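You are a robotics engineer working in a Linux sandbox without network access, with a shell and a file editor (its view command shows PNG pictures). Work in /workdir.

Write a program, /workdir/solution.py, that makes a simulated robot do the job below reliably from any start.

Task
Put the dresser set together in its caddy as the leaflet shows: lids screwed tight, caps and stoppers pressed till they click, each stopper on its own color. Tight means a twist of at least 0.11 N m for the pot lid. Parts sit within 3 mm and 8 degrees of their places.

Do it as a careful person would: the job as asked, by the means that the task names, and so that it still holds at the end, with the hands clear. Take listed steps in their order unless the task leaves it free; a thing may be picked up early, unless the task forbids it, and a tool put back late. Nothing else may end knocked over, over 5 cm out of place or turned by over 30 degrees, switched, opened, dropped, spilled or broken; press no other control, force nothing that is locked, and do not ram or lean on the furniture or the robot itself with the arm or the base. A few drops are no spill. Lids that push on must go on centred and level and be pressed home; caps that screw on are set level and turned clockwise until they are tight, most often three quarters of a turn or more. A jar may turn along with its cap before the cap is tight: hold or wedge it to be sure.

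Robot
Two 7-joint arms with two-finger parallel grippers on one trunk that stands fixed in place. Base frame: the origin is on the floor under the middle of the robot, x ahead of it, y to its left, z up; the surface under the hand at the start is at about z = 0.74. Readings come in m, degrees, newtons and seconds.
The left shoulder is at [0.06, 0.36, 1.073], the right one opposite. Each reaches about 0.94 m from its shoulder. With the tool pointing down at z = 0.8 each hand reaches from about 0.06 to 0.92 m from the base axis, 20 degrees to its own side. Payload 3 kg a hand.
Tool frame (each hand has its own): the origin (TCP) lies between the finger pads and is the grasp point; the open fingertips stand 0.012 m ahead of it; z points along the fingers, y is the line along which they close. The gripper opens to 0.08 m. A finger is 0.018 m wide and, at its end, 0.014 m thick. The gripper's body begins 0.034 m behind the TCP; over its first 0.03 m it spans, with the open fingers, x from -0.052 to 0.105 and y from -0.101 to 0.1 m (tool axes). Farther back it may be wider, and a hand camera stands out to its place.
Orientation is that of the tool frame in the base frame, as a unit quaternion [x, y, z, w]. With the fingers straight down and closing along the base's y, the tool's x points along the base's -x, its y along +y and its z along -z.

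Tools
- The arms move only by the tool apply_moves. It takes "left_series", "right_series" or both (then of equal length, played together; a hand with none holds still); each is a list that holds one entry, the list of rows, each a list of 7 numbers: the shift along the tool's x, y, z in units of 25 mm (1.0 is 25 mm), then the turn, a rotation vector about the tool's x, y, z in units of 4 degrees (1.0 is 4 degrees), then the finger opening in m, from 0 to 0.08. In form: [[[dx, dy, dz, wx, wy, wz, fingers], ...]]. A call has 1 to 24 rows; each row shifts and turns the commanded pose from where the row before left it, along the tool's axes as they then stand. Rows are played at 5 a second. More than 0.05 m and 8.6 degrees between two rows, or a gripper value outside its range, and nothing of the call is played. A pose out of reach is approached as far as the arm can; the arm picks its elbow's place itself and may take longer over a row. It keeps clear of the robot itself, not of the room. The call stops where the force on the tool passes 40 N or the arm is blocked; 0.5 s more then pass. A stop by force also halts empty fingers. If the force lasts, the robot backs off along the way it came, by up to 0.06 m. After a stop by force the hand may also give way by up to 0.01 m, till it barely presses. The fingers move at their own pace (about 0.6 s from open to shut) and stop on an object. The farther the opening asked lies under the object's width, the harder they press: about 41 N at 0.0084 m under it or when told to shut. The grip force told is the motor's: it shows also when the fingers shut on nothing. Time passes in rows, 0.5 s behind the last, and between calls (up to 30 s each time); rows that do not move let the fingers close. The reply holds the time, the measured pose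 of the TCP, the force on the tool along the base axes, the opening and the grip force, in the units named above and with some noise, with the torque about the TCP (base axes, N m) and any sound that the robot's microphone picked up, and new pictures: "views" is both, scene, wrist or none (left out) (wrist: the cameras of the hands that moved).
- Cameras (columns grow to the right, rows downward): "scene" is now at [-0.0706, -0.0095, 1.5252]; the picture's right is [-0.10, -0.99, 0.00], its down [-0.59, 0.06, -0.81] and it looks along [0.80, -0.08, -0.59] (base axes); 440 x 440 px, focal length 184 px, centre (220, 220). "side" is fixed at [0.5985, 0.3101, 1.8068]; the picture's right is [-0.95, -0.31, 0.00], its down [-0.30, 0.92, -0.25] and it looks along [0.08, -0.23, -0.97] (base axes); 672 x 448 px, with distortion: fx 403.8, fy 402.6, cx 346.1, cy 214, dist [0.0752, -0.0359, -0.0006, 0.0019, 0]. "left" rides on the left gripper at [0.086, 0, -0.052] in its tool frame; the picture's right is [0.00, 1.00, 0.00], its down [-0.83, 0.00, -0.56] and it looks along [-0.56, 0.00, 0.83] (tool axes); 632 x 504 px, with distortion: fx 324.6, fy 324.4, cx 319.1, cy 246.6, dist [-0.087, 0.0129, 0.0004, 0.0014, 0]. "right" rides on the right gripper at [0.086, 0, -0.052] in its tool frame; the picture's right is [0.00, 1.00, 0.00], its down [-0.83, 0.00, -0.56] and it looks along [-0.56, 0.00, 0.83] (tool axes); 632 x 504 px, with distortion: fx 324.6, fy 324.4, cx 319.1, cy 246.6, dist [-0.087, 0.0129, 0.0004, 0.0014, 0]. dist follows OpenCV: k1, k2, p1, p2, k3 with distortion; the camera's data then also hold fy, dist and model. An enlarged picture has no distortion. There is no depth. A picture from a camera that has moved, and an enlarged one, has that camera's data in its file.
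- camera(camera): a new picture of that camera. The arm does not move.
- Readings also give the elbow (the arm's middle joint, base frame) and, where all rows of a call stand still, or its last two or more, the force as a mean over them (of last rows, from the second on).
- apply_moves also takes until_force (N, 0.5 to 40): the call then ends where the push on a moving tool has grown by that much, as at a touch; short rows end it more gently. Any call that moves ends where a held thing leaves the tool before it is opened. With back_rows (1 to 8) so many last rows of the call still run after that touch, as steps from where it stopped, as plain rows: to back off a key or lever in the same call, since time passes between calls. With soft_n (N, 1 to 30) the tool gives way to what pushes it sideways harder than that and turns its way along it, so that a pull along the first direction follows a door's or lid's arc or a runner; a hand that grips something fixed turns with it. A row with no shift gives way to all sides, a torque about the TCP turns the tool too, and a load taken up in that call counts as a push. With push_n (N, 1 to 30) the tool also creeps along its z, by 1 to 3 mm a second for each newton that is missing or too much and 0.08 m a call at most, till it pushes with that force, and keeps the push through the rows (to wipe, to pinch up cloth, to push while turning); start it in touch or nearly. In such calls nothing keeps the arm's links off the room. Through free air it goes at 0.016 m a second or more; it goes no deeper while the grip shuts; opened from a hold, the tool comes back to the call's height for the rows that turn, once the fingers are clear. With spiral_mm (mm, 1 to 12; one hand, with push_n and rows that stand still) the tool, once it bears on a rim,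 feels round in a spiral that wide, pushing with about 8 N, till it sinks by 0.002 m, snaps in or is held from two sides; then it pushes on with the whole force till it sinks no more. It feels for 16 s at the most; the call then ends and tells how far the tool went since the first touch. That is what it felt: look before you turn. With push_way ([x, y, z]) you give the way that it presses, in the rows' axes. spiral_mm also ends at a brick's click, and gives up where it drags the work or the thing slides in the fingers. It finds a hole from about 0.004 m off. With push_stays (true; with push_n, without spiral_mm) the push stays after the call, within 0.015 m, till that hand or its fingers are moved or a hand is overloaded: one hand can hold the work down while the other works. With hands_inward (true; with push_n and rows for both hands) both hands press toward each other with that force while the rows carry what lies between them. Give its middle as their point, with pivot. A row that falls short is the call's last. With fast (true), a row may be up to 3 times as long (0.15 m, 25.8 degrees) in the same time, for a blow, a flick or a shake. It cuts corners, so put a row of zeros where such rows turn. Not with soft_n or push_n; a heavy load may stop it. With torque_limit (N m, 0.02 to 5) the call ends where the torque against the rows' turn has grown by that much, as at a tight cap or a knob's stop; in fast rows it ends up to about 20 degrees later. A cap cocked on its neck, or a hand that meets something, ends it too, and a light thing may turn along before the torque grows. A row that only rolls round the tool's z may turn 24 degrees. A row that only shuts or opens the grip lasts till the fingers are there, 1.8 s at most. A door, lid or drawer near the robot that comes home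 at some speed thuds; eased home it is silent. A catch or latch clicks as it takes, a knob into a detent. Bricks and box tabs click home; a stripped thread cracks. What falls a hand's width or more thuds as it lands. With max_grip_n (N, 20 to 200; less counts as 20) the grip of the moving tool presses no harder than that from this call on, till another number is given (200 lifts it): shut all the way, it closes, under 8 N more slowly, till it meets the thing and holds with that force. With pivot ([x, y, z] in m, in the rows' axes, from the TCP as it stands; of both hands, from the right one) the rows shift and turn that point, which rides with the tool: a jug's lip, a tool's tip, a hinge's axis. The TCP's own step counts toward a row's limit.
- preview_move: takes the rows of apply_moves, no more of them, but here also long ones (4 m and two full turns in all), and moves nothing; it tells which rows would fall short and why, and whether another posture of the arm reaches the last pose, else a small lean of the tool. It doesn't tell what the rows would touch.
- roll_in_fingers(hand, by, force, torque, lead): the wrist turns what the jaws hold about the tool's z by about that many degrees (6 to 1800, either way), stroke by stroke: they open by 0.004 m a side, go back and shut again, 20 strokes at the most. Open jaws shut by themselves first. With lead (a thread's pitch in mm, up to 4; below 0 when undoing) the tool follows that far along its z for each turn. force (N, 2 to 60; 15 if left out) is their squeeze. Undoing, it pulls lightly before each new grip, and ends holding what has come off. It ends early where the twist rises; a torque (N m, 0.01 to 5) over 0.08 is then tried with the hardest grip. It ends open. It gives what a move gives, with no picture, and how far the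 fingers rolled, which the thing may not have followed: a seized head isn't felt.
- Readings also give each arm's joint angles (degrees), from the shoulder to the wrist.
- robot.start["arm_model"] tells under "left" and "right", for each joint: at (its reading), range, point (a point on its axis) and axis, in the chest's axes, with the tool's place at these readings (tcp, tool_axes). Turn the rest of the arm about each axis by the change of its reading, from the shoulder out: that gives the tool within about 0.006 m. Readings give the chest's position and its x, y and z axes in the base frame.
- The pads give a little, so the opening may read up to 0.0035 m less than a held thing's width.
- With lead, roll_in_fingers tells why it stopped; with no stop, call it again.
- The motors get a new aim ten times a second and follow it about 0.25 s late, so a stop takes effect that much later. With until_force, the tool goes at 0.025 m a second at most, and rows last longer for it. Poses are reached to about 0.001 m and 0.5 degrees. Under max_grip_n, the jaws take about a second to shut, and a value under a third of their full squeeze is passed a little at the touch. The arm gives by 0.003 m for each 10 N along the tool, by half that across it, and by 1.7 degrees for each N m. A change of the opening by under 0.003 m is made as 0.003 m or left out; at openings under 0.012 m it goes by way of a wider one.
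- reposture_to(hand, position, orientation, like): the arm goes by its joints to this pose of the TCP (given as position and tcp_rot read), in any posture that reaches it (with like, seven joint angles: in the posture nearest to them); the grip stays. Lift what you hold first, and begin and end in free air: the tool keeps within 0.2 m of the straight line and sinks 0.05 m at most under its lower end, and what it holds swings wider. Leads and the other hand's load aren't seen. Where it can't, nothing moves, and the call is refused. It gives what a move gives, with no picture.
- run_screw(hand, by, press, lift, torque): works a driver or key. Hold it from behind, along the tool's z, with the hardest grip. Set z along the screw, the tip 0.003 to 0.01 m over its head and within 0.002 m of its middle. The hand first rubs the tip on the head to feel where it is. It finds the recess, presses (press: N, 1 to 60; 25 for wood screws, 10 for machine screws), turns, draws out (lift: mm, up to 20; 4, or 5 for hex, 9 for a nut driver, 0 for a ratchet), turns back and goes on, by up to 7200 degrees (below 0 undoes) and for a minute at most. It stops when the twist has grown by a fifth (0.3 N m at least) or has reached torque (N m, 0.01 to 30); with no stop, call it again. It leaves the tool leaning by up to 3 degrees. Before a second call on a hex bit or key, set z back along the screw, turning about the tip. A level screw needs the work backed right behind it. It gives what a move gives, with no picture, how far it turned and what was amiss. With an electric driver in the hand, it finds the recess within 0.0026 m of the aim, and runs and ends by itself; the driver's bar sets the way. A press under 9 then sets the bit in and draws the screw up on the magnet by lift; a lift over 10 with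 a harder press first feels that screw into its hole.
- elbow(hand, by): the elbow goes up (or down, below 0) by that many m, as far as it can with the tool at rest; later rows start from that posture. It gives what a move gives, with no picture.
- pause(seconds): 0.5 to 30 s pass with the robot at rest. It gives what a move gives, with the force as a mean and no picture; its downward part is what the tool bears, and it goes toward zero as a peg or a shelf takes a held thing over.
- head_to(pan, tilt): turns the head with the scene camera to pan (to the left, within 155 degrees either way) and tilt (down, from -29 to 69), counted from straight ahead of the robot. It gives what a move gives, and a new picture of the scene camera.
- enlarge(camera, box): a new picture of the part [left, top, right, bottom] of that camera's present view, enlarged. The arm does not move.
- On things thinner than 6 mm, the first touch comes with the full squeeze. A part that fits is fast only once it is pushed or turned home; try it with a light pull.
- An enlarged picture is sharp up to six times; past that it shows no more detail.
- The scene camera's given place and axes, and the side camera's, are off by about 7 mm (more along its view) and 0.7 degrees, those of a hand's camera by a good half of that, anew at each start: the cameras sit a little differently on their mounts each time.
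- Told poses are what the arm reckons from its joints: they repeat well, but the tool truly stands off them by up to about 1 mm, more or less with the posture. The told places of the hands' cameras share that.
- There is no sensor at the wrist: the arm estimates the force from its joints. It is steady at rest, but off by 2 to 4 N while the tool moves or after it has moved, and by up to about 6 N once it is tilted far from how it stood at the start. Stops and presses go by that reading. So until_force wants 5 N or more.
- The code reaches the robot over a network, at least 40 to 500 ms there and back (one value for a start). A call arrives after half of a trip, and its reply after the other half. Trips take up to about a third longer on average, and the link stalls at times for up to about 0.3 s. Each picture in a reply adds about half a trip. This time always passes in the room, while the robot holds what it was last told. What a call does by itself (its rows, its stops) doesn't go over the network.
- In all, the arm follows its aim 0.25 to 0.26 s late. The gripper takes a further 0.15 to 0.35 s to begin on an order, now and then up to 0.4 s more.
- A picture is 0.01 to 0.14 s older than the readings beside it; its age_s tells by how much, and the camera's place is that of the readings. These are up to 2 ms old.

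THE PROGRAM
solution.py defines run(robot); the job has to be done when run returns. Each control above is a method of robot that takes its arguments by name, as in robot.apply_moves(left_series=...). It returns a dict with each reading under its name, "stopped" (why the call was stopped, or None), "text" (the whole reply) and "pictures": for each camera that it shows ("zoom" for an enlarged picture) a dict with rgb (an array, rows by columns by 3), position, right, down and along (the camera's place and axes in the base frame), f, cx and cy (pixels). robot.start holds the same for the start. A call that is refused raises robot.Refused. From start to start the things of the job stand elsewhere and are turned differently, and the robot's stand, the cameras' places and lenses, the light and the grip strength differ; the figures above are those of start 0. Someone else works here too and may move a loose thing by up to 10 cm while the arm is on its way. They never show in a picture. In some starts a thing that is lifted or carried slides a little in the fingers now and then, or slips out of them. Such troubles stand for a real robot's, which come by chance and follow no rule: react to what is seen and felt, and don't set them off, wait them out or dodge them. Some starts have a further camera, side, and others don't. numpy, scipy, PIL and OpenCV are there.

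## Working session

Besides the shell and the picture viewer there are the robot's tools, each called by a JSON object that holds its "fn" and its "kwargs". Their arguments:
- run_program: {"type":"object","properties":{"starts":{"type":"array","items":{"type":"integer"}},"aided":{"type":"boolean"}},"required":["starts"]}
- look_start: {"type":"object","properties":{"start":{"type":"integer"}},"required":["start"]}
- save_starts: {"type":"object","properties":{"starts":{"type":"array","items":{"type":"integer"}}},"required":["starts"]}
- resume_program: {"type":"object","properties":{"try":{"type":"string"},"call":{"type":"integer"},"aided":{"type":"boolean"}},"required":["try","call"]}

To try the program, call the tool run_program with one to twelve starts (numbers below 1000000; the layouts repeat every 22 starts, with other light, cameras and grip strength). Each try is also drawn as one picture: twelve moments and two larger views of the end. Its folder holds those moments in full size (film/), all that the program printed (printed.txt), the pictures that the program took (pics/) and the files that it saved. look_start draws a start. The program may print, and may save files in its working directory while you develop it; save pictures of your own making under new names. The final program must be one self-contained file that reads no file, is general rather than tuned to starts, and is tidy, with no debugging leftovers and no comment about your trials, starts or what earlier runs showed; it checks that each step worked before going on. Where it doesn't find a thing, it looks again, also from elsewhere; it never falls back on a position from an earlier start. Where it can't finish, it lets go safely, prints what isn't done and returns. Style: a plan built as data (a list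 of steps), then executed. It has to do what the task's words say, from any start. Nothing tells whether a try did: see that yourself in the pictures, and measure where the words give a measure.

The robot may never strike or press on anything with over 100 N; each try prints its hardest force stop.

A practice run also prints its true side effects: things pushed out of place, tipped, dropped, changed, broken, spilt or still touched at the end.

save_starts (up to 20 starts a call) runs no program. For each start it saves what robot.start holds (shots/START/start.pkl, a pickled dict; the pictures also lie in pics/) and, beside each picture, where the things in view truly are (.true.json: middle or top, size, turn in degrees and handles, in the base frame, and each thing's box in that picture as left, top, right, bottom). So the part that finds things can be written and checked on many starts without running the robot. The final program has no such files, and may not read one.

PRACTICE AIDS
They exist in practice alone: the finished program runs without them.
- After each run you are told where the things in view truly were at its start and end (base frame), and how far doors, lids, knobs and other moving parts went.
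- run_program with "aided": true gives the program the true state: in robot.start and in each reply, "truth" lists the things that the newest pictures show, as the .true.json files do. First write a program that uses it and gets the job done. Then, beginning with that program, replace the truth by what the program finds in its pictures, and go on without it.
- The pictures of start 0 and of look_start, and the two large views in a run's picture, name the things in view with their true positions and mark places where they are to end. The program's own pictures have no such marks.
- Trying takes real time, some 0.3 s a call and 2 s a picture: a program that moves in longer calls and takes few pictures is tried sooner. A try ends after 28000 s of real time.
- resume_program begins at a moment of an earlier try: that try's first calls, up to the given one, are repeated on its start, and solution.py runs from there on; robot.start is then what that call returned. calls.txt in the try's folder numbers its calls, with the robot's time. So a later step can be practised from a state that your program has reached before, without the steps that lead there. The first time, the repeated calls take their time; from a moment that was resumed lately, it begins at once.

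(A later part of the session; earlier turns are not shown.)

```bash
cd /workdir && cat src/40_arms.py; cat src/60_grasps.py
```

```text
# --------------------------------------------------------------------- arms

POINTING_DOWN = np.diag([1.0, -1.0, -1.0])
FINGERTIP = 11 * MM
GENTLE_GRIP, FULL_GRIP = 20, 200
HAND_BODY = Shape(Block((-24, -102, -56), (24, 102, -34), 4), Block((-32, -102, -106), (32, 102, -52), 8),
                  Block((-53, -18, -90), (-24, 18, -44)), Block((24, -21, -106), (105, 21, -52), 6),
                  Block((64, -19, -76), (86, 19, -40), 2), Block((-46, -46, -290), (46, 46, -100), 30))
WRIST = Shape(Block((-57, -115, -57), (57, 115, 57), 52))


@functools.lru_cache(maxsize=None)
def fingers_at(millimetres):
    """The two fingers in the tool frame at this opening."""
    solids = []
    for side, (inner, outer, wide, back, tip) in itertools.product(
            (-1, 1), ((0, 14, 9, -8.5, 11), (7, 20, 10, -18, -8.5), (12, 27, 11, -36, -18))):
        ends = sorted((side * (millimetres / 2 + inner), side * (millimetres / 2 + outer)))
        solids.append(Block((-wide, ends[0], back), (wide, ends[1], tip)))
    return Shape(*solids)


def tool_pose(position, heading, tilt=0.0):
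    """The tool pointing down with its camera toward heading, then tilted so that the camera rises."""
    return frame(position, turn("z", heading) @ turn("y", -tilt) @ POINTING_DOWN)


def camera_pose(picture):
    axes = np.transpose([picture["right"], picture["down"], picture["along"]])
    return frame(picture["position"], Rotation.from_matrix(axes).as_matrix())


class Mishap(Exception):
    """Something didn't go as expected; the step may be tried again."""


@dataclass(frozen=True)
class Posture:
    """wrist: where that joint is; side: the way from there to the tool's axis; spare: the reach that is left (mm);
    roll: the last joint's angle; strain: how awkward it all is, infinite if the arm can't do it."""
    wrist: np.ndarray
    side: np.ndarray
    spare: np.ndarray
    roll: np.ndarray
    strain: np.ndarray


class Linkage:
    """What an arm can reach, reckoned with its elbow up in the plane through shoulder and wrist."""

    def __init__(self, start, side):
        model = start["arm_model"][side]
        chest = frame(start["chest position"], np.transpose(start["chest axes"]))
        points, axes = carry(chest, model["point"]), unit(np.array(model["axis"]) @ chest[:3, :3].T)
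        self.first = chest @ frame(model["tcp"], Rotation.from_matrix(np.transpose(model["tool_axes"])).as_matrix())
        self.shoulder, elbow, wrist = points[1], points[3], points[5]
        self.upper, self.fore = np.linalg.norm(elbow - self.shoulder), np.linalg.norm(wrist - elbow)
        self.skew = math.acos(abs(unit(wrist - elbow) @ axes[4]))
        x, y, self.ahead = -carry(inverse(self.first), wrist)
        self.aside = math.hypot(x, y)
        self.sense = np.sign(axes[6] @ self.first[:3, 2])
        self.roll_range = np.array(model["range"][6])
        self.roll_zero = model["at"][6] + self.sense * math.degrees(math.atan2(y, x))

    def posture(self, poses):
        """What tool poses (one, or an array of them) ask of the arm."""
        axis = poses[..., :3, 2]
        flange = poses[..., :3, 3] - self.ahead * axis
        forearm = outward = unit((flange - self.shoulder) * [1, 1, 0])
        for _ in range(4):
            side = unit(forearm - dot(forearm, axis)[..., None] * axis)
            wrist = flange - self.aside * side
            span = np.linalg.norm(wrist - self.shoulder, axis=-1, keepdims=True)
            way = (wrist - self.shoulder) / span
            dip = self.skew + np.arccos(np.minimum((span ** 2 + self.fore ** 2 - self.upper ** 2) / (2 * span * self.fore), 1))
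            forearm = np.cos(dip) * way + np.sin(dip) * unit(way[..., 2:] * way - UP)
        bend = np.degrees(np.arccos(np.clip(dot(forearm, axis), -1, 1))) * np.sign(dot(side, outward))
        roll = self.roll_zero - self.sense * np.degrees(np.arctan2(dot(side, poses[..., :3, 1]), dot(side, poses[..., :3, 0])))
        roll = self.roll_range.mean() + wrap(roll - self.roll_range.mean())
        spare = (self.upper + self.fore - span[..., 0]) / MM
        stop = np.minimum(roll - self.roll_range[0], self.roll_range[1] - roll)
        strain = (np.maximum(35 - spare, 0) / 12) ** 2 + (np.maximum(35 - bend, 0) / 12) ** 2 + np.maximum(30 - stop, 0) / 10
        return Posture(wrist, side, spare, roll, np.where((spare > 3) & (bend > 14) & (stop > 10), strain, np.inf))

    def wrist(self, pose):
        """The pose of the wrist's housing."""
        posture, axis = self.posture(pose), pose[:3, 2]
        return frame(posture.wrist, np.transpose([posture.side, np.cross(axis, posture.side), axis]))

    def glide(self, a, b, step):
        """Poses from a to b; the tool rolls the way round that its last joint allows."""
        swing = Rotation.align_vectors([b[:3, 2]], [a[:3, 2]])[0]
        rest = (swing.as_matrix() @ a[:3, :3]).T @ b[:3, :3]
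        twist = math.degrees(math.atan2(rest[1, 0], rest[0, 0]))
        twist += 360 * round((self.sense * (self.posture(b).roll - self.posture(a).roll) - twist) / 360)
        count = math.ceil(max(gap_between(a, b) / step, math.hypot(math.degrees(swing.magnitude()), twist) / 8, 1))
        return [frame(a[:3, 3] + share * (b[:3, 3] - a[:3, 3]),
                      (swing ** share).as_matrix() @ a[:3, :3] @ turn("z", share * twist))
                for share in np.arange(1, count + 1) / count]


class Hand:
    """One arm with its gripper and camera."""

    def __init__(self, robot, side):
        self.robot, self.side = robot, side
        self.linkage = Linkage(robot.start, side)
        self.told_mount = inverse(self.linkage.first) @ camera_pose(robot.start["pictures"][side])
        self.mount, self.bias, self.grey = self.told_mount, np.zeros(3), None
        self.clicks = 0
        self.note(robot.start)
        self.fingers = min(self.opening, 0.08)

    def note(self, reply):
        def reading(name):
            return reply[f"{self.side}_{name}"]

        self.pose = frame(reading("position") + self.bias, Rotation.from_quat(reading("tcp_rot")).as_matrix())
        self.opening, self.roll = reading("opening"), reading("joint angles")[6]
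        self.force, self.torque = np.array(reading("ft_force")), np.array(reading("ft_torque"))
        self.clicks += "snap" in reply.get("heard", "")
        self.reply = reply
        return reply

    def play(self, poses, **options):
        """Steps through the poses from where the tool stands; returns why it was stopped, if it was."""
        rows = []
        for a, b in zip([self.pose] + poses, poses):
            step = inverse(a) @ b
            spin = Rotation.from_matrix(step[:3, :3]).as_rotvec(degrees=True)
            rows.append([float(v) for v in (*step[:3, 3] / 0.025, *spin / 4, self.fingers)])
        views = options.pop("views", "none")
        while rows:
            batch, rows = rows[:24], rows[24:]
            self.note(self.robot.apply_moves(**{f"{self.side}_series": [batch]}, **options,
                                             views="none" if rows else views))
            if self.reply["stopped"]:
                break
        return self.reply["stopped"]

    def move(self, goal, step=0.045, **options):
        return self.play(self.linkage.glide(self.pose, goal, step), **options)

    def set_fingers(self, opening, squeeze=GENTLE_GRIP):
        self.fingers = min(opening, 0.08)
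        self.play([self.pose], max_grip_n=squeeze)

    def push(self, force, **options):
        """Presses straight down with that force for a moment; what is over 30 N comes from going deeper."""
        self.play([self.pose] * 8, push_n=min(force, 30), push_way=[float(v) for v in -self.pose[2, :3]], **options)
        if force > 30:
            self.move(raised(self.pose, -0.008), step=0.001, until_force=force - 30)

    def screw(self, degrees, torque):
        """Turns what is between the fingers clockwise; returns whether it was the torque that ended it."""
        self.note(self.robot.roll_in_fingers(hand=self.side, by=degrees, force=30, torque=torque, lead=3))
        self.fingers = min(self.opening, 0.08)
        return "rose to the torque" in self.reply["text"]

    def view(self):
        """What the hand's camera shows now."""
        picture = (self.reply.get("pictures") or {}).get(self.side)
        if picture is None:
            self.play([self.pose], views="wrist")
            picture = self.reply["pictures"][self.side]
        # The picture's axes are told more finely than the tool's quaternion.
        self.pose = frame(self.pose[:3, 3], (camera_pose(picture) @ inverse(self.told_mount))[:3, :3])
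        view = View(picture, self.pose, self.mount, fingers_at(round(self.opening / MM)), self.grey)
        self.grey = view.grey
        return view

    def looking_at(self, point, heading, tilt, distance):
        """The tool pose from which the camera has the point a little above its picture's middle."""
        pose = tool_pose((0, 0, 0), heading, tilt)
        return shifted(pose, point - carry(pose @ self.mount, unit(np.array([0, -0.12, 1])) * distance))

    def calibrate(self, views, poses):
        """Finds the camera's true seat on the hand, and the arm's error in height, from fits of the caddy
        in several views. Returns the caddy's pose and the error (pixels) that is left."""
        marks = grid((-135, 0, 135), (-75, 0, 75), [23]) * MM
        seen = [carry(inverse(view.pose) @ pose, marks) for view, pose in zip(views, poses)]
        guess = upright(*np.mean([pose[:2, 3] for pose in poses], 0), TABLE, yaw_of(poses[0]))
        spread = np.r_[np.diag(slack((5, 5, 5), (0.5, 0.5, 0.5))), np.diag(slack((20, 20, 2), (0, 0, 3)))]

        def unpack(x):
            step = x * spread
            return nudged(self.told_mount, step[:6], self.told_mount[:3, 3]), nudged(guess, step[6:], guess[:3, 3])

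        def errors(x):
            mount, caddy = unpack(x)
            due = [carry(inverse(view.tool @ mount) @ caddy, marks) for view in views]
            return np.r_[(unit(np.array(due)) - unit(np.array(seen))).ravel() * views[0].focal[0], 0.5 * x]

        answer = least_squares(errors, np.zeros(12))
        self.mount, caddy = unpack(answer.x)
        rise = TABLE - caddy[2, 3]
        self.bias, self.pose = self.bias + rise * UP, raised(self.pose, rise)
        return raised(caddy, rise), np.sqrt(np.mean(answer.fun[:-12] ** 2))
# ----------------------------------------------------------- choosing grasps

SPARE_OPENING = 8 * MM
RELAY_COST = 4.0
COST = operator.attrgetter("cost")


@dataclass(frozen=True)
class Grasp:
    """tool: the tool's pose in the thing's frame; width: the thing's width between the pads."""
    tool: np.ndarray
    width: float
    cost: float


@dataclass(frozen=True)
class Route:
    """One hand takes a thing with a grasp and brings it to the pose `goal`."""
    cost: float = np.inf
    hand: Hand = None
    grasp: Grasp = None
    goal: np.ndarray = None


def standing_holds(kind):
    """(height, tilt, how far short of the axis, cost): from above, or slanted and short for a far reach."""
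    leans = [(tilt, 0) for tilt in (0, 14, -14, 26)] + list(itertools.product((35, 40, 44), (0, 5, 10, 15, 20)))
    for (rank, height), (tilt, short) in itertools.product(enumerate(kind.grips), leans):
        on_body = height * MM < kind.shape.solids[0].high[2] + 3 * MM
        yield height, tilt, short, (abs(tilt) / 16) ** 1.3 + 0.5 * short + (short / 10) ** 4 + (0.7 * rank if on_body else 3)


def fallen_holds(kind):
    """The same for a thing that doesn't stand: from all round, so that the hand can turn it by a right angle."""
    body, core = kind.shape.solids[0], kind.shape.core[2] / MM
    heights = np.arange(body.high[2] / MM + 2, body.low[2] / MM - 3, -5)
    for height, quarter, skew, short in itertools.product(heights, range(-180, 180, 90), (0, 38, 45, 52), (0, 3, 6, 9)):
        tilt = quarter + skew
        yield height, tilt, short * np.sign(tilt), 8 + round(abs(height - core) / 8 + short / 3) + bool(skew)


@functools.cache
def grasps(kind, standing=True):
    """All ways of taking a thing across its axis."""
    skin, found = np.vstack([solid.skin(2 * MM) for solid in kind.shape.solids]), []
    for height, tilt, short, cost in standing_holds(kind) if standing else fallen_holds(kind):
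        boxy = kind.period and height * MM < kind.shape.solids[0].high[2] + 3 * MM
        step, period = (90, kind.period) if boxy else (15, kind.period or 15)
        for heading in range(0, period, step):
            tool = tool_pose(turn("z", heading) @ (-short, 0, height) * MM, heading, tilt)
            points = carry(inverse(tool), skin)
            x, y, z = np.abs(points[:, 0]), 2 * np.abs(points[:, 1]), points[:, 2]
            width = y[(x < 9 * MM) & (z < 11 * MM)].max(initial=0)
            on_pads = y[(x < 7 * MM) & (np.abs(z - MM) < 8 * MM)].max(initial=0)
            widest = y[np.abs(skin[:, 2] - height * MM) < 9 * MM].max()
            if on_pads > 0.88 * max(widest, width) and HAND_BODY.distance(points).min() > 2 * MM:
                found += [Grasp(frame(rotation=turn("z", a)) @ tool, width, cost) for a in range(0, 360, period)]
    return found


def fingertips_on(kind):
    """All ways of putting the shut fingers' tips on a thing's top."""
    return [Grasp(tool_pose(UP * kind.shape.height, heading, tilt) @ frame((0, 0, -FINGERTIP)), 0.0, abs(tilt))
            for heading in range(0, 360, 15) for tilt in (0, 7, -7, 14)]


def likenesses(kind, pose, free=False):
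    """The pose in all the turns about its axis that look the same, or in any turn if that is free."""
    return [pose @ frame(rotation=turn("z", a)) for a in range(0, 360, 15 if free or not kind.period else kind.period)]


def from_above(tools):
    """Whether the tool comes from above with its closing line about level."""
    return (tools[..., 2, 2] < -0.55) & (np.abs(tools[..., 2, 1]) < 0.24)


def best_route(room, hands, options, start, goals, limit=np.inf):
    """The handiest way, at a cost under the limit, to take a thing at the pose `start` and hold it at one of `goals`."""
    tools, best = np.array([grasp.tool for grasp in options]), Route()
    usable = np.flatnonzero(from_above(start @ tools))
    pairs = np.argwhere(from_above(np.array(goals) @ tools[usable, None]))
    ways, ends = usable[pairs[:, 0]], pairs[:, 1]
    costs = []
    for hand in hands:
        pick, place = hand.linkage.posture(start @ tools[ways]), hand.linkage.posture(np.array(goals)[ends] @ tools[ways])
        turning = (np.abs(pick.roll - hand.roll) + np.abs(place.roll - pick.roll)) / 250
        costs.append(np.array([options[way].cost for way in ways]) + pick.strain + place.strain + turning)
    for side, k in zip(*np.unravel_index(np.argsort(costs, axis=None), np.shape(costs))):
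        cost, hand, grasp, goal = costs[side][k], hands[side], options[ways[k]], goals[ends[k]]
        if cost >= limit:
            break
        for pose in (start, goal):
            cost += room.crowding(hand, pose @ grasp.tool, grasp.width + SPARE_OPENING) if cost < limit else 0
        if cost < limit:
            best, limit = Route(cost, hand, grasp, goal), cost - 0.2
    return best


def free_spots(bench, thing, reaches, count):
    """Places for the thing within the stretch of table that things first stood on: roomy, and near enough
    to each of reaches: (point, distance)."""
    radius = np.linalg.norm(thing.shape.high[:2]) if is_upright(thing.pose) else thing.shape.size / 2
    low, high = bench.corners
    points = grid(*(np.arange(a + 0.015, b - 0.015, 0.008) for a, b in zip(low, high)), [TABLE])
    cost = np.maximum(radius - np.minimum(points[:, :2] - low, high - points[:, :2]).min(1), 0) / 0.01
    for other in bench.known(thing):
        gap = other.shape.distance(carry(inverse(other.pose), points + 0.012 * UP)) - radius
        cost += np.where(gap < 0.012, np.inf, (np.maximum(0.045 - gap, 0) / 0.015) ** 2)
    for point, distance in reaches:
        cost += np.maximum(np.linalg.norm((points - point)[:, :2], axis=1) - distance, 0) / 0.04
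    spots = []
    while len(spots) < count and cost.min(initial=np.inf) < np.inf:
        spots.append(points[cost.argmin()])
        cost[np.linalg.norm(points - spots[-1], axis=1) < 0.05] = np.inf
    return spots


def laid_out(kind, spot):
    """For each way that a thing may lie at the spot, or be upside down there, its like poses."""
    for attitude in level_attitudes(kind)[1:]:
        for yaw in range(0, 360 if abs(attitude[2, 2]) < 0.5 else 1, 30):
            rotation = turn("z", yaw) @ attitude
            pose = frame(spot - rotation @ kind.shape.middle, rotation)
            yield likenesses(kind, raised(pose, TABLE - lowest(kind.shape, pose)), abs(attitude[2, 2]) > 0.5)


def plan_route(bench, thing, target):
    """The next leg of the thing's way to the target, and whether it is the last. Where no hand reaches both
    ends well, the thing is stood on the table first; where no hand can stand it up, it is laid so that one can."""
    kind, room, standing = thing.kind, bench.room(thing), is_upright(thing.pose)
    if thing.base in bench.hands:
        hands, holds = [thing.base], [Grasp(inverse(thing.local), thing.base.opening, 0.0 if standing else 8.0)]
    else:
        hands, holds = bench.hands, grasps(kind, standing)

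    def by_way_of(rival, stage):
        """The first of two legs, with the cost of both, if that beats the rival."""
        middles, ends = stage
        toll = RELAY_COST + lean_of(middles[0]) / 9
        first = best_route(room, hands, holds, thing.pose, middles, rival.cost - toll)
        if first.hand is None:
            return rival
        second = best_route(room, bench.hands, grasps(kind, is_upright(first.goal)), first.goal, ends,
                            rival.cost - toll - first.cost)
        return min(rival, replace(first, cost=toll + first.cost + min(second.cost, 100)), key=COST)

    goals = likenesses(kind, target)
    direct = best = best_route(room, hands, holds, thing.pose, goals)
    if direct.cost > RELAY_COST + 2:
        # A makeshift grasp is good enough only for bringing a thing to where it can be taken better.
        direct = best = replace(direct, cost=direct.cost + (max(0, direct.grasp.cost - 5) if direct.hand else 0))
        nearest = [min(bench.hands, key=lambda hand: offset_between(frame(hand.linkage.shoulder), pose))
                   for pose in (thing.pose, target)]
        reaches = [(hand.linkage.shoulder, 0.72) for hand in nearest] + [(thing.pose[:3, 3], 0.1)]
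        spots = free_spots(bench, thing, reaches, 5 if standing else 8)
        stands = [likenesses(kind, frame(spot), True) for spot in spots]
        best = functools.reduce(by_way_of, [(stand, goals) for stand in stands], best)
        if best.cost > 50 and not standing:
            stages = [(poses, stand) for spot, stand in zip(spots, stands) for poses in laid_out(kind, spot)]
            best = functools.reduce(by_way_of, stages, best)
    return best, best is direct
```

```bash
cd /workdir && cat src/50_bench.py
```

```text
# ------------------------------------------------------- what is known to be where

CRUISE = TABLE + 0.135


class Thing:
    """A thing whose pose is kept relative to what carries it: another thing, a hand or (None) the table."""

    def __init__(self, name, kind):
        self.name, self.kind, self.shape = name, kind, kind.shape
        self.base = self.local = self.grip = None
        self.lost = True

    @property
    def pose(self):
        return self.local if self.base is None else self.base.pose @ self.local

    @property
    def known(self):
        return not self.lost and (not isinstance(self.base, Thing) or self.base.known)

    def put(self, pose, base):
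        self.base, self.local, self.lost = base, pose if base is None else inverse(base.pose) @ pose, False

    def lose(self, why):
        """Keeps the last pose only as a hint for the search; returns the mishap to raise."""
        if isinstance(self.base, Hand):
            self.put(self.pose, None)
        self.lost = True
        return Mishap(f"the {self.name} {why}")


class Room:
    """The things as points, to tell how near a hand comes to them."""

    FAR = 0.02

    def __init__(self, things):
        clouds = [carry(thing.pose, thing.shape.skin) for thing in things]
        self.points = np.vstack([np.zeros((0, 3))] + clouds).T.copy()
        self.owners = np.repeat(np.arange(len(clouds)), [len(cloud) for cloud in clouds])
        self.count, self.memory = len(clouds), {}

    def gaps(self, bodies):
        """The least distance of the bodies (shape, pose) from each thing, and lastly from the table."""
        def close_to(box, points):
            return ((points > box.low[:, None] - self.FAR) & (points < box.high[:, None] + self.FAR)).all(0)

        gaps = np.full(self.count + 1, self.FAR)
        for shape, pose in bodies:
            local = pose[:3, :3].T @ (self.points - pose[:3, 3:])
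            near = close_to(shape, local)
            local, owners = local[:, near], self.owners[near]
            for solid in shape.solids if len(owners) else ():
                near = close_to(solid, local)
                if near.any():
                    np.minimum.at(gaps, owners[near], solid.distance(local[:, near].T))
            gaps[-1] = min(gaps[-1], lowest(shape, pose) - TABLE)
        return gaps

    def hand_gaps(self, hand, tool, opening, load=None):
        bodies = [(fingers_at(round(opening / MM)), tool), (HAND_BODY, tool), (WRIST, hand.linkage.wrist(tool))]
        return self.gaps(bodies + ([(load.shape, tool @ load.local)] if load else []))

    def crowding(self, hand, tool, opening):
        """How cramped a tool pose is; infinite if the hand would touch something."""
        key = hand, round(opening / MM), (np.round(tool, 4) + 0.0).tobytes()
        if key not in self.memory:
            gaps = self.hand_gaps(hand, tool, opening) / MM
            self.memory[key] = np.inf if gaps.min() < 1 else np.sum(np.maximum(8 - gaps, 0) ** 2) / 8
        return self.memory[key]


class Bench:
    """The things on the table, and the two hands that look for them and move among them."""

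    def __init__(self, robot):
        self.hands = [Hand(robot, "left"), Hand(robot, "right")]
        kinds = {"caddy": CADDY, "board": BOARD, "leaflet": LEAFLET}
        for side in ("left", "right"):
            kinds.update({f"{side} pot": POT, f"{side} lid": LID, f"{side} lipstick": LIPSTICK, f"{side} cap": CAP})
        for colour in BOTTLES:
            kinds.update({f"{colour} bottle": BOTTLES[colour], f"{colour} stopper": STOPPERS[colour]})
        self.things = {name: Thing(name, kind) for name, kind in kinds.items()}
        self.caddy, self.board = self.things["caddy"], self.things["board"]
        self.corners = None

    def known(self, *but):
        return [thing for thing in self.things.values() if thing.known and thing not in but]

    def missing(self):
        return [thing for thing in self.things.values() if thing.lost and thing.kind is not LEAFLET]

    def screens(self, *but):
        """What may hide a thing from a camera."""
        return [(thing.shape, thing.pose) for thing in self.known(*but)]

    def load(self, hand):
        return next((thing for thing in self.things.values() if thing.base is hand), None)

    def room(self, *but):
        return Room([thing for thing in self.known(*but) if thing.base not in self.hands])

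    # Moving

    def way(self, hand, goal):
        """Poses that lead up, across as low as is safely possible, and down to the goal."""
        room, load, best, widest = self.room(), self.load(hand), None, 2 * MM
        low = max(hand.pose[2, 3], goal[2, 3], 0 if load else CRUISE)
        for rise in (0, 0.012, 0.025, 0.04, 0.06, 0.08, 0.11, 0.14, 0.18):
            ends = [raised(pose, max(0, min(low, 0.98) + rise - pose[2, 3])) for pose in (hand.pose, goal)]
            gap = np.inf
            for pose in [ends[0]] + hand.linkage.glide(*ends, 0.02):
                gap = min(gap, room.hand_gaps(hand, pose, hand.fingers, load).min())
                if gap < widest:
                    break
            else:
                best, widest = ends, gap
            if widest > 17 * MM:
                break
        if best is None:
            raise Mishap("no free way for the hand")
        stops = [hand.pose, *best, goal]
        legs = [(a, b) for a, b in zip(stops, stops[1:]) if not np.allclose(a, b, atol=1e-5)]
        return [pose for a, b in legs for pose in hand.linkage.glide(a, b, 0.03 if load else 0.045)]

    def go(self, hand, goal, views="none"):
        for _ in range(2):
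            stopped = hand.play(self.way(hand, goal) + [goal], views=views)
            self.check_load(hand)
            if stopped:
                raise Mishap(f"the {hand.side} hand was stopped: {stopped}")
            if gap_between(hand.pose, goal) < 4 * MM and angle_between(hand.pose, goal) < 2:
                return
        raise Mishap(f"the {hand.side} hand didn't get to its place")

    def park(self, hand):
        rest = tool_pose(hand.linkage.shoulder * [1, 1.4, 1] + [0.34, 0, -0.07], 180)
        if offset_between(hand.pose, rest) > 0.03:
            self.go(hand, rest)

    def look_from(self, hand, goal, opening=0.08):
        """Takes the hand to the goal, the other one being out of its way, and returns its camera's view."""
        for other in self.hands:
            if other is not hand:
                self.park(other)
        if not self.load(hand):
            hand.fingers = min(opening, 0.08)
        self.go(hand, goal, "wrist")
        return hand.view()

    def check_load(self, hand):
        load = self.load(hand)
        if load and (hand.opening < 6 * MM or "left the tool" in (hand.reply["stopped"] or "")):
            raise load.lose("slipped out of the fingers")

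    # Looking

    def viewpoints(self, hand, point, distance, count):
        """Tool poses from which the camera sees the point: the handiest, and others as unlike as can be."""
        room, options = self.room(), []
        inward = unit((hand.linkage.shoulder - point) * [1, 1, 0])
        for heading, tilt, short in itertools.product(range(0, 360, 30), (0, 18, -15), (0, 0.2, 0.4)):
            pose = hand.looking_at(point + inward * short * distance, heading, tilt, distance)
            cost = hand.linkage.posture(pose).strain + 4 * short + abs(tilt) / 30
            if cost < 4 and room.hand_gaps(hand, pose, 0.08, self.load(hand)).min() >= Room.FAR:
                options.append((cost, pose))
        chosen = []
        while options and len(chosen) < count:
            def appeal(option):
                cost, pose = option
                unlike = [angle_between(pose, other) + 1.5 * math.degrees(np.linalg.norm(pose[:3, 2] - other[:3, 2]))
                          for other in chosen]
                return min(unlike, default=-angle_between(pose, hand.pose) / 3) - 15 * cost

            chosen.append(max(options, key=appeal)[1])
        return chosen

    def overviews(self):
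        """Views from high up over the table, more and more of it."""
        left, right = self.hands
        for hand, x, y, heading, tilt in ((right, 0.76, -0.2, 180, 12), (left, 0.76, 0.2, 180, 12),
                                          (right, 0.85, -0.35, 150, 0), (left, 0.85, 0.35, 210, 0),
                                          (right, 0.68, -0.05, 230, 10), (left, 0.68, 0.05, 130, 10),
                                          (right, 0.65, -0.45, 180, 15), (left, 0.65, 0.45, 180, 15)):
            yield self.look_from(hand, hand.looking_at(np.array([x, y, TABLE]), heading, tilt, 0.44))

    def views_of(self, pose):
        """Three nearer views of the table round a place, by the hand that is best placed for them."""
        point = np.r_[pose[:2, 3], TABLE + 0.015]
        for hand in sorted(self.hands, key=lambda each: np.linalg.norm(each.linkage.shoulder - point)):
            for distance in (0.24, 0.32):
                goals = self.viewpoints(hand, point, distance, 3)
                if goals and gap_between(goals[0], goals[1]) > 0.04:
                    return [self.look_from(hand, goal) for goal in goals]
        return []

    def calibrate(self, hand):
        """Looks at the caddy from round about, to learn how the camera sits on the hand."""
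        views, poses = [], []
        goals = self.viewpoints(hand, carry(self.caddy.pose, CADDY.shape.middle), 0.27, 5)
        for goal in sorted(goals, key=lambda pose: -hand.linkage.posture(pose).roll):
            view = self.look_from(hand, goal)
            fit = fit_resting(view, CADDY, self.caddy.pose, self.screens(self.caddy), 22 * MM, 3, lift=6)
            fit = refine([view], CADDY, fit.pose, slack((5, 5, 5), (0.6, 0.6, 0.6)), self.screens(self.caddy), 3.0)
            if fit.good:
                views, poses = views + [view], poses + [fit.pose]
        if len(views) >= 4:
            pose, error = hand.calibrate(views, poses)
            if error < 1.0:
                self.caddy.put(pose, None)
                return True
        return False

    def find_caddy(self):
        for view in self.overviews():
            fits = find(view, CADDY, lift=6)
            if fits:
                return self.caddy.put(upright(*fits[0].pose[:2, 3], TABLE, yaw_of(fits[0].pose)), None)
        raise Mishap("the caddy is nowhere to be seen")

    def place_leaflet(self):
        hand = self.hands[1]
        for heading in (180, 205, 155):
            view = self.look_from(hand, hand.looking_at(self.caddy.pose[:3, 3] + [0.12, 0, 0], heading, -12, 0.46))
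            pose = find_leaflet([view], self.caddy.pose)
            if pose is not None:
                return self.things["leaflet"].put(pose, None)

    def survey(self):
        """Calibrates both cameras and finds every thing."""
        for hand in reversed(self.hands):
            for attempt in range(3):
                if attempt or self.caddy.lost:
                    self.find_caddy()
                    self.place_leaflet()
                if self.calibrate(hand):
                    break
            else:
                raise Mishap(f"the {hand.side} camera couldn't be calibrated")
        for count, view in enumerate(self.overviews()):
            self.take_stock(view)
            if count and not self.missing():
                break
        self.search()
        points = np.vstack([carry(thing.pose, thing.shape.skin) for thing in self.known()])
        feet = points[points[:, 2] < TABLE + 0.03, :2]
        self.corners = feet.min(0), feet.max(0)

    def take_stock(self, view):
        """Enters the things not yet found that this view shows standing on the table."""
        for thing in self.missing():
            if thing.local is None and thing.name not in BOARD_PLACES:
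                fits = find(view, thing.kind, self.screens())
                pose = next((fit.pose for fit in fits if self.in_bounds(thing.shape, fit.pose)
                             and self.room().gaps([(thing.shape, fit.pose)]).min() > -2 * MM), None)
                if pose is not None and thing is self.board:
                    self.stock_board(view, pose)
                elif pose is not None:
                    thing.put(pose, None)

    def in_bounds(self, shape, pose):
        """Whether a thing could be at this pose: near the rest, not behind the leaflet, not under the table."""
        leaflet = self.things["leaflet"]
        if leaflet.known:
            across, behind, _ = carry(inverse(leaflet.pose), carry(pose, shape.middle))
            if behind > 0 and abs(across) < 0.25:
                return False
        return offset_between(pose, self.caddy.pose) < 0.7 and lowest(shape, pose) > TABLE - 4 * MM

    def search(self):
        """Finds whatever is missing."""
        for thing in self.missing():
            best = Fit(None)
            for place in self.likely_places(thing) if thing.lost else ():
                fit = self.examine(thing, place)
                if fit.merit and offset_between(fit.pose, place) > 0.1:
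                    fit = self.examine(thing, fit.pose)
                best = best_fit([best, fit])
                if best.sure or not thing.lost:
                    break
            if thing.lost and not best.good:
                raise Mishap(f"the {thing.name} is nowhere to be seen")
            if thing is self.board and thing.lost:
                thing.put(min(likenesses(BOARD, best.pose), key=lambda pose: angle_between(pose, thing.pose)), None)
            elif thing.lost:
                stayed = thing.base is not None and gap_between(best.pose, thing.pose) < 4 * MM and is_upright(best.pose)
                thing.put(best.pose, thing.base if stayed else None)

    def likely_places(self, thing):
        """Where a missing thing was last, and then wherever it seems to be from high up."""
        if thing.local is not None:
            yield thing.pose
        standing, points = self.leads(thing, list(self.overviews()), self.caddy.pose, 0.6)
        places = standing + [frame(point) for point in points]
        yield from (pose for k, pose in enumerate(places) if all(offset_between(pose, other) > 0.06 for other in places[:k]))

    def leads(self, thing, views, middle, radius):
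        """Poses at which the thing seems to stand on the table, and points round middle that have its colour."""
        standing = []
        for view in views:
            self.take_stock(view)
            view.blank([(solid, other.pose) for other in self.known() for solid in other.shape.solids
                        if other not in (self.caddy, self.board) or solid is not other.shape.solids[0]])
            standing += [fit.pose for fit in find(view, thing.kind, self.screens())]
        return standing, [] if thing.kind.large else blobs(views, thing.kind, middle[:3, 3], radius, self.screens())

    def examine(self, thing, place):
        """Looks at a place from three sides, and returns the fit of the thing that suits these pictures best."""
        kind, views, others = thing.kind, self.views_of(place), self.screens()
        if not views:
            return Fit(place)
        standing, points = self.leads(thing, views, place, 0.25)
        standing.append(fit_resting(views[0], kind, place, others, 10 * MM, 6).pose)
        fits = [refine(views, kind, pose, slack((3, 3, 0.5), (0, 0, 4)), others) for pose in standing]
        for point in points:
            fits.append(fit_anyhow(views, kind, point, others))
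            if fits[-1].sure:
                break
        fits = [fit for fit in fits if fit.seen > 0.3 and (fit.paint > 0.1 or kind.large) and self.in_bounds(kind.shape, fit.pose)]
        best = strongest(fits + [Fit(place)])[0]
        return replace(best, pose=tidied(kind, best.pose))

    def stock_board(self, view, pose):
        """Enters the board and the small parts on it, as their colours show them to be laid out."""
        def layout(board, order):
            names = [f"{colour} stopper" for colour in order] + list(BOARD_PLACES)[3:]
            return [(self.things[name], board @ frame(np.multiply(place, MM)))
                    for name, place in zip(names, BOARD_PLACES.values())]

        options = itertools.product((pose, spun(pose, 180)), itertools.permutations(("pink", "green", "blue")))
        board, order = max(options, key=lambda each: sum(paint_at(view, thing.kind, place, ())[0]
                                                         for thing, place in layout(*each)))
        self.board.put(board, None)
        for thing, place in layout(board, order):
            thing.put(place, self.board)

    def follow(self, view, thing, least=0.2):
        """Measures a resting thing anew near where it was. Returns False if at least that share
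        of it should be in view and it isn't there."""
        others, large = self.screens(thing), thing.kind.large
        outline = Outline(view, thing.shape, thing.pose, others)
        if len(outline) < max(least * outline.total, 20):
            return True
        guess = raised(thing.pose, TABLE - thing.pose[2, 3]) if large else thing.pose
        for reach in (1, 3) if thing.base is None else (0.6,):
            fit = fit_resting(view, thing.kind, guess, others, reach * 5 * MM, reach * (1.5 if large else 5), 0.5 * large)
            if fit.good:
                thing.put(fit.pose, thing.base)
                return True
            if large and fit.edges > 0.45 and gap_between(fit.pose, guess) < 1.5 * MM:
                return True
        return False

    def follow_bases(self, view, thing):
        """Measures what the thing stands on; one that it half hides and that can't have moved far may go unseen."""
        if thing.base is not None and thing.base.base is None:
            self.confirm(view, thing.base)
        elif thing.base is not None:
            self.follow_bases(view, thing.base)
            self.follow(view, thing.base, 0.35)

    def confirm(self, view, thing, least=0.2):
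        self.follow_bases(view, thing)
        if not self.follow(view, thing, least):
            raise thing.lose("isn't where it was")

    def review(self, view, thing):
        """Measures the loose things round this one."""
        for other in self.known(thing, self.caddy, self.board, self.things["leaflet"]):
            if other.base is None and offset_between(other.pose, thing.pose) < 0.17:
                self.confirm(view, other, 0.8)

    def inspect(self, hand, view):
        """Measures how the hand holds its load."""
        load = self.load(hand)
        fit = fit_held(view, load.kind, load.grip)
        if not fit.good:
            raise Mishap(f"the {load.name} isn't seen between the fingers")
        load.put(fit.pose, hand)

    def check_seat(self, view, thing):
        """Makes sure that a thing sits in or on its base as deep as it is thought to."""
        self.follow_bases(view, thing)
        fit = refine([view], thing.kind, thing.pose, slack((0.6, 0.6, 3), (0, 0, 2)), self.screens(thing), 9.0)
        if not fit.good or offset_between(fit.pose, thing.pose) > 2.5 * MM:
            raise thing.lose("isn't in its place")
        if abs(fit.pose[2, 3] - thing.pose[2, 3]) > 2.5 * MM:
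            thing.put(fit.pose, thing.base)
            raise Mishap(f"the {thing.name} isn't seated")
```

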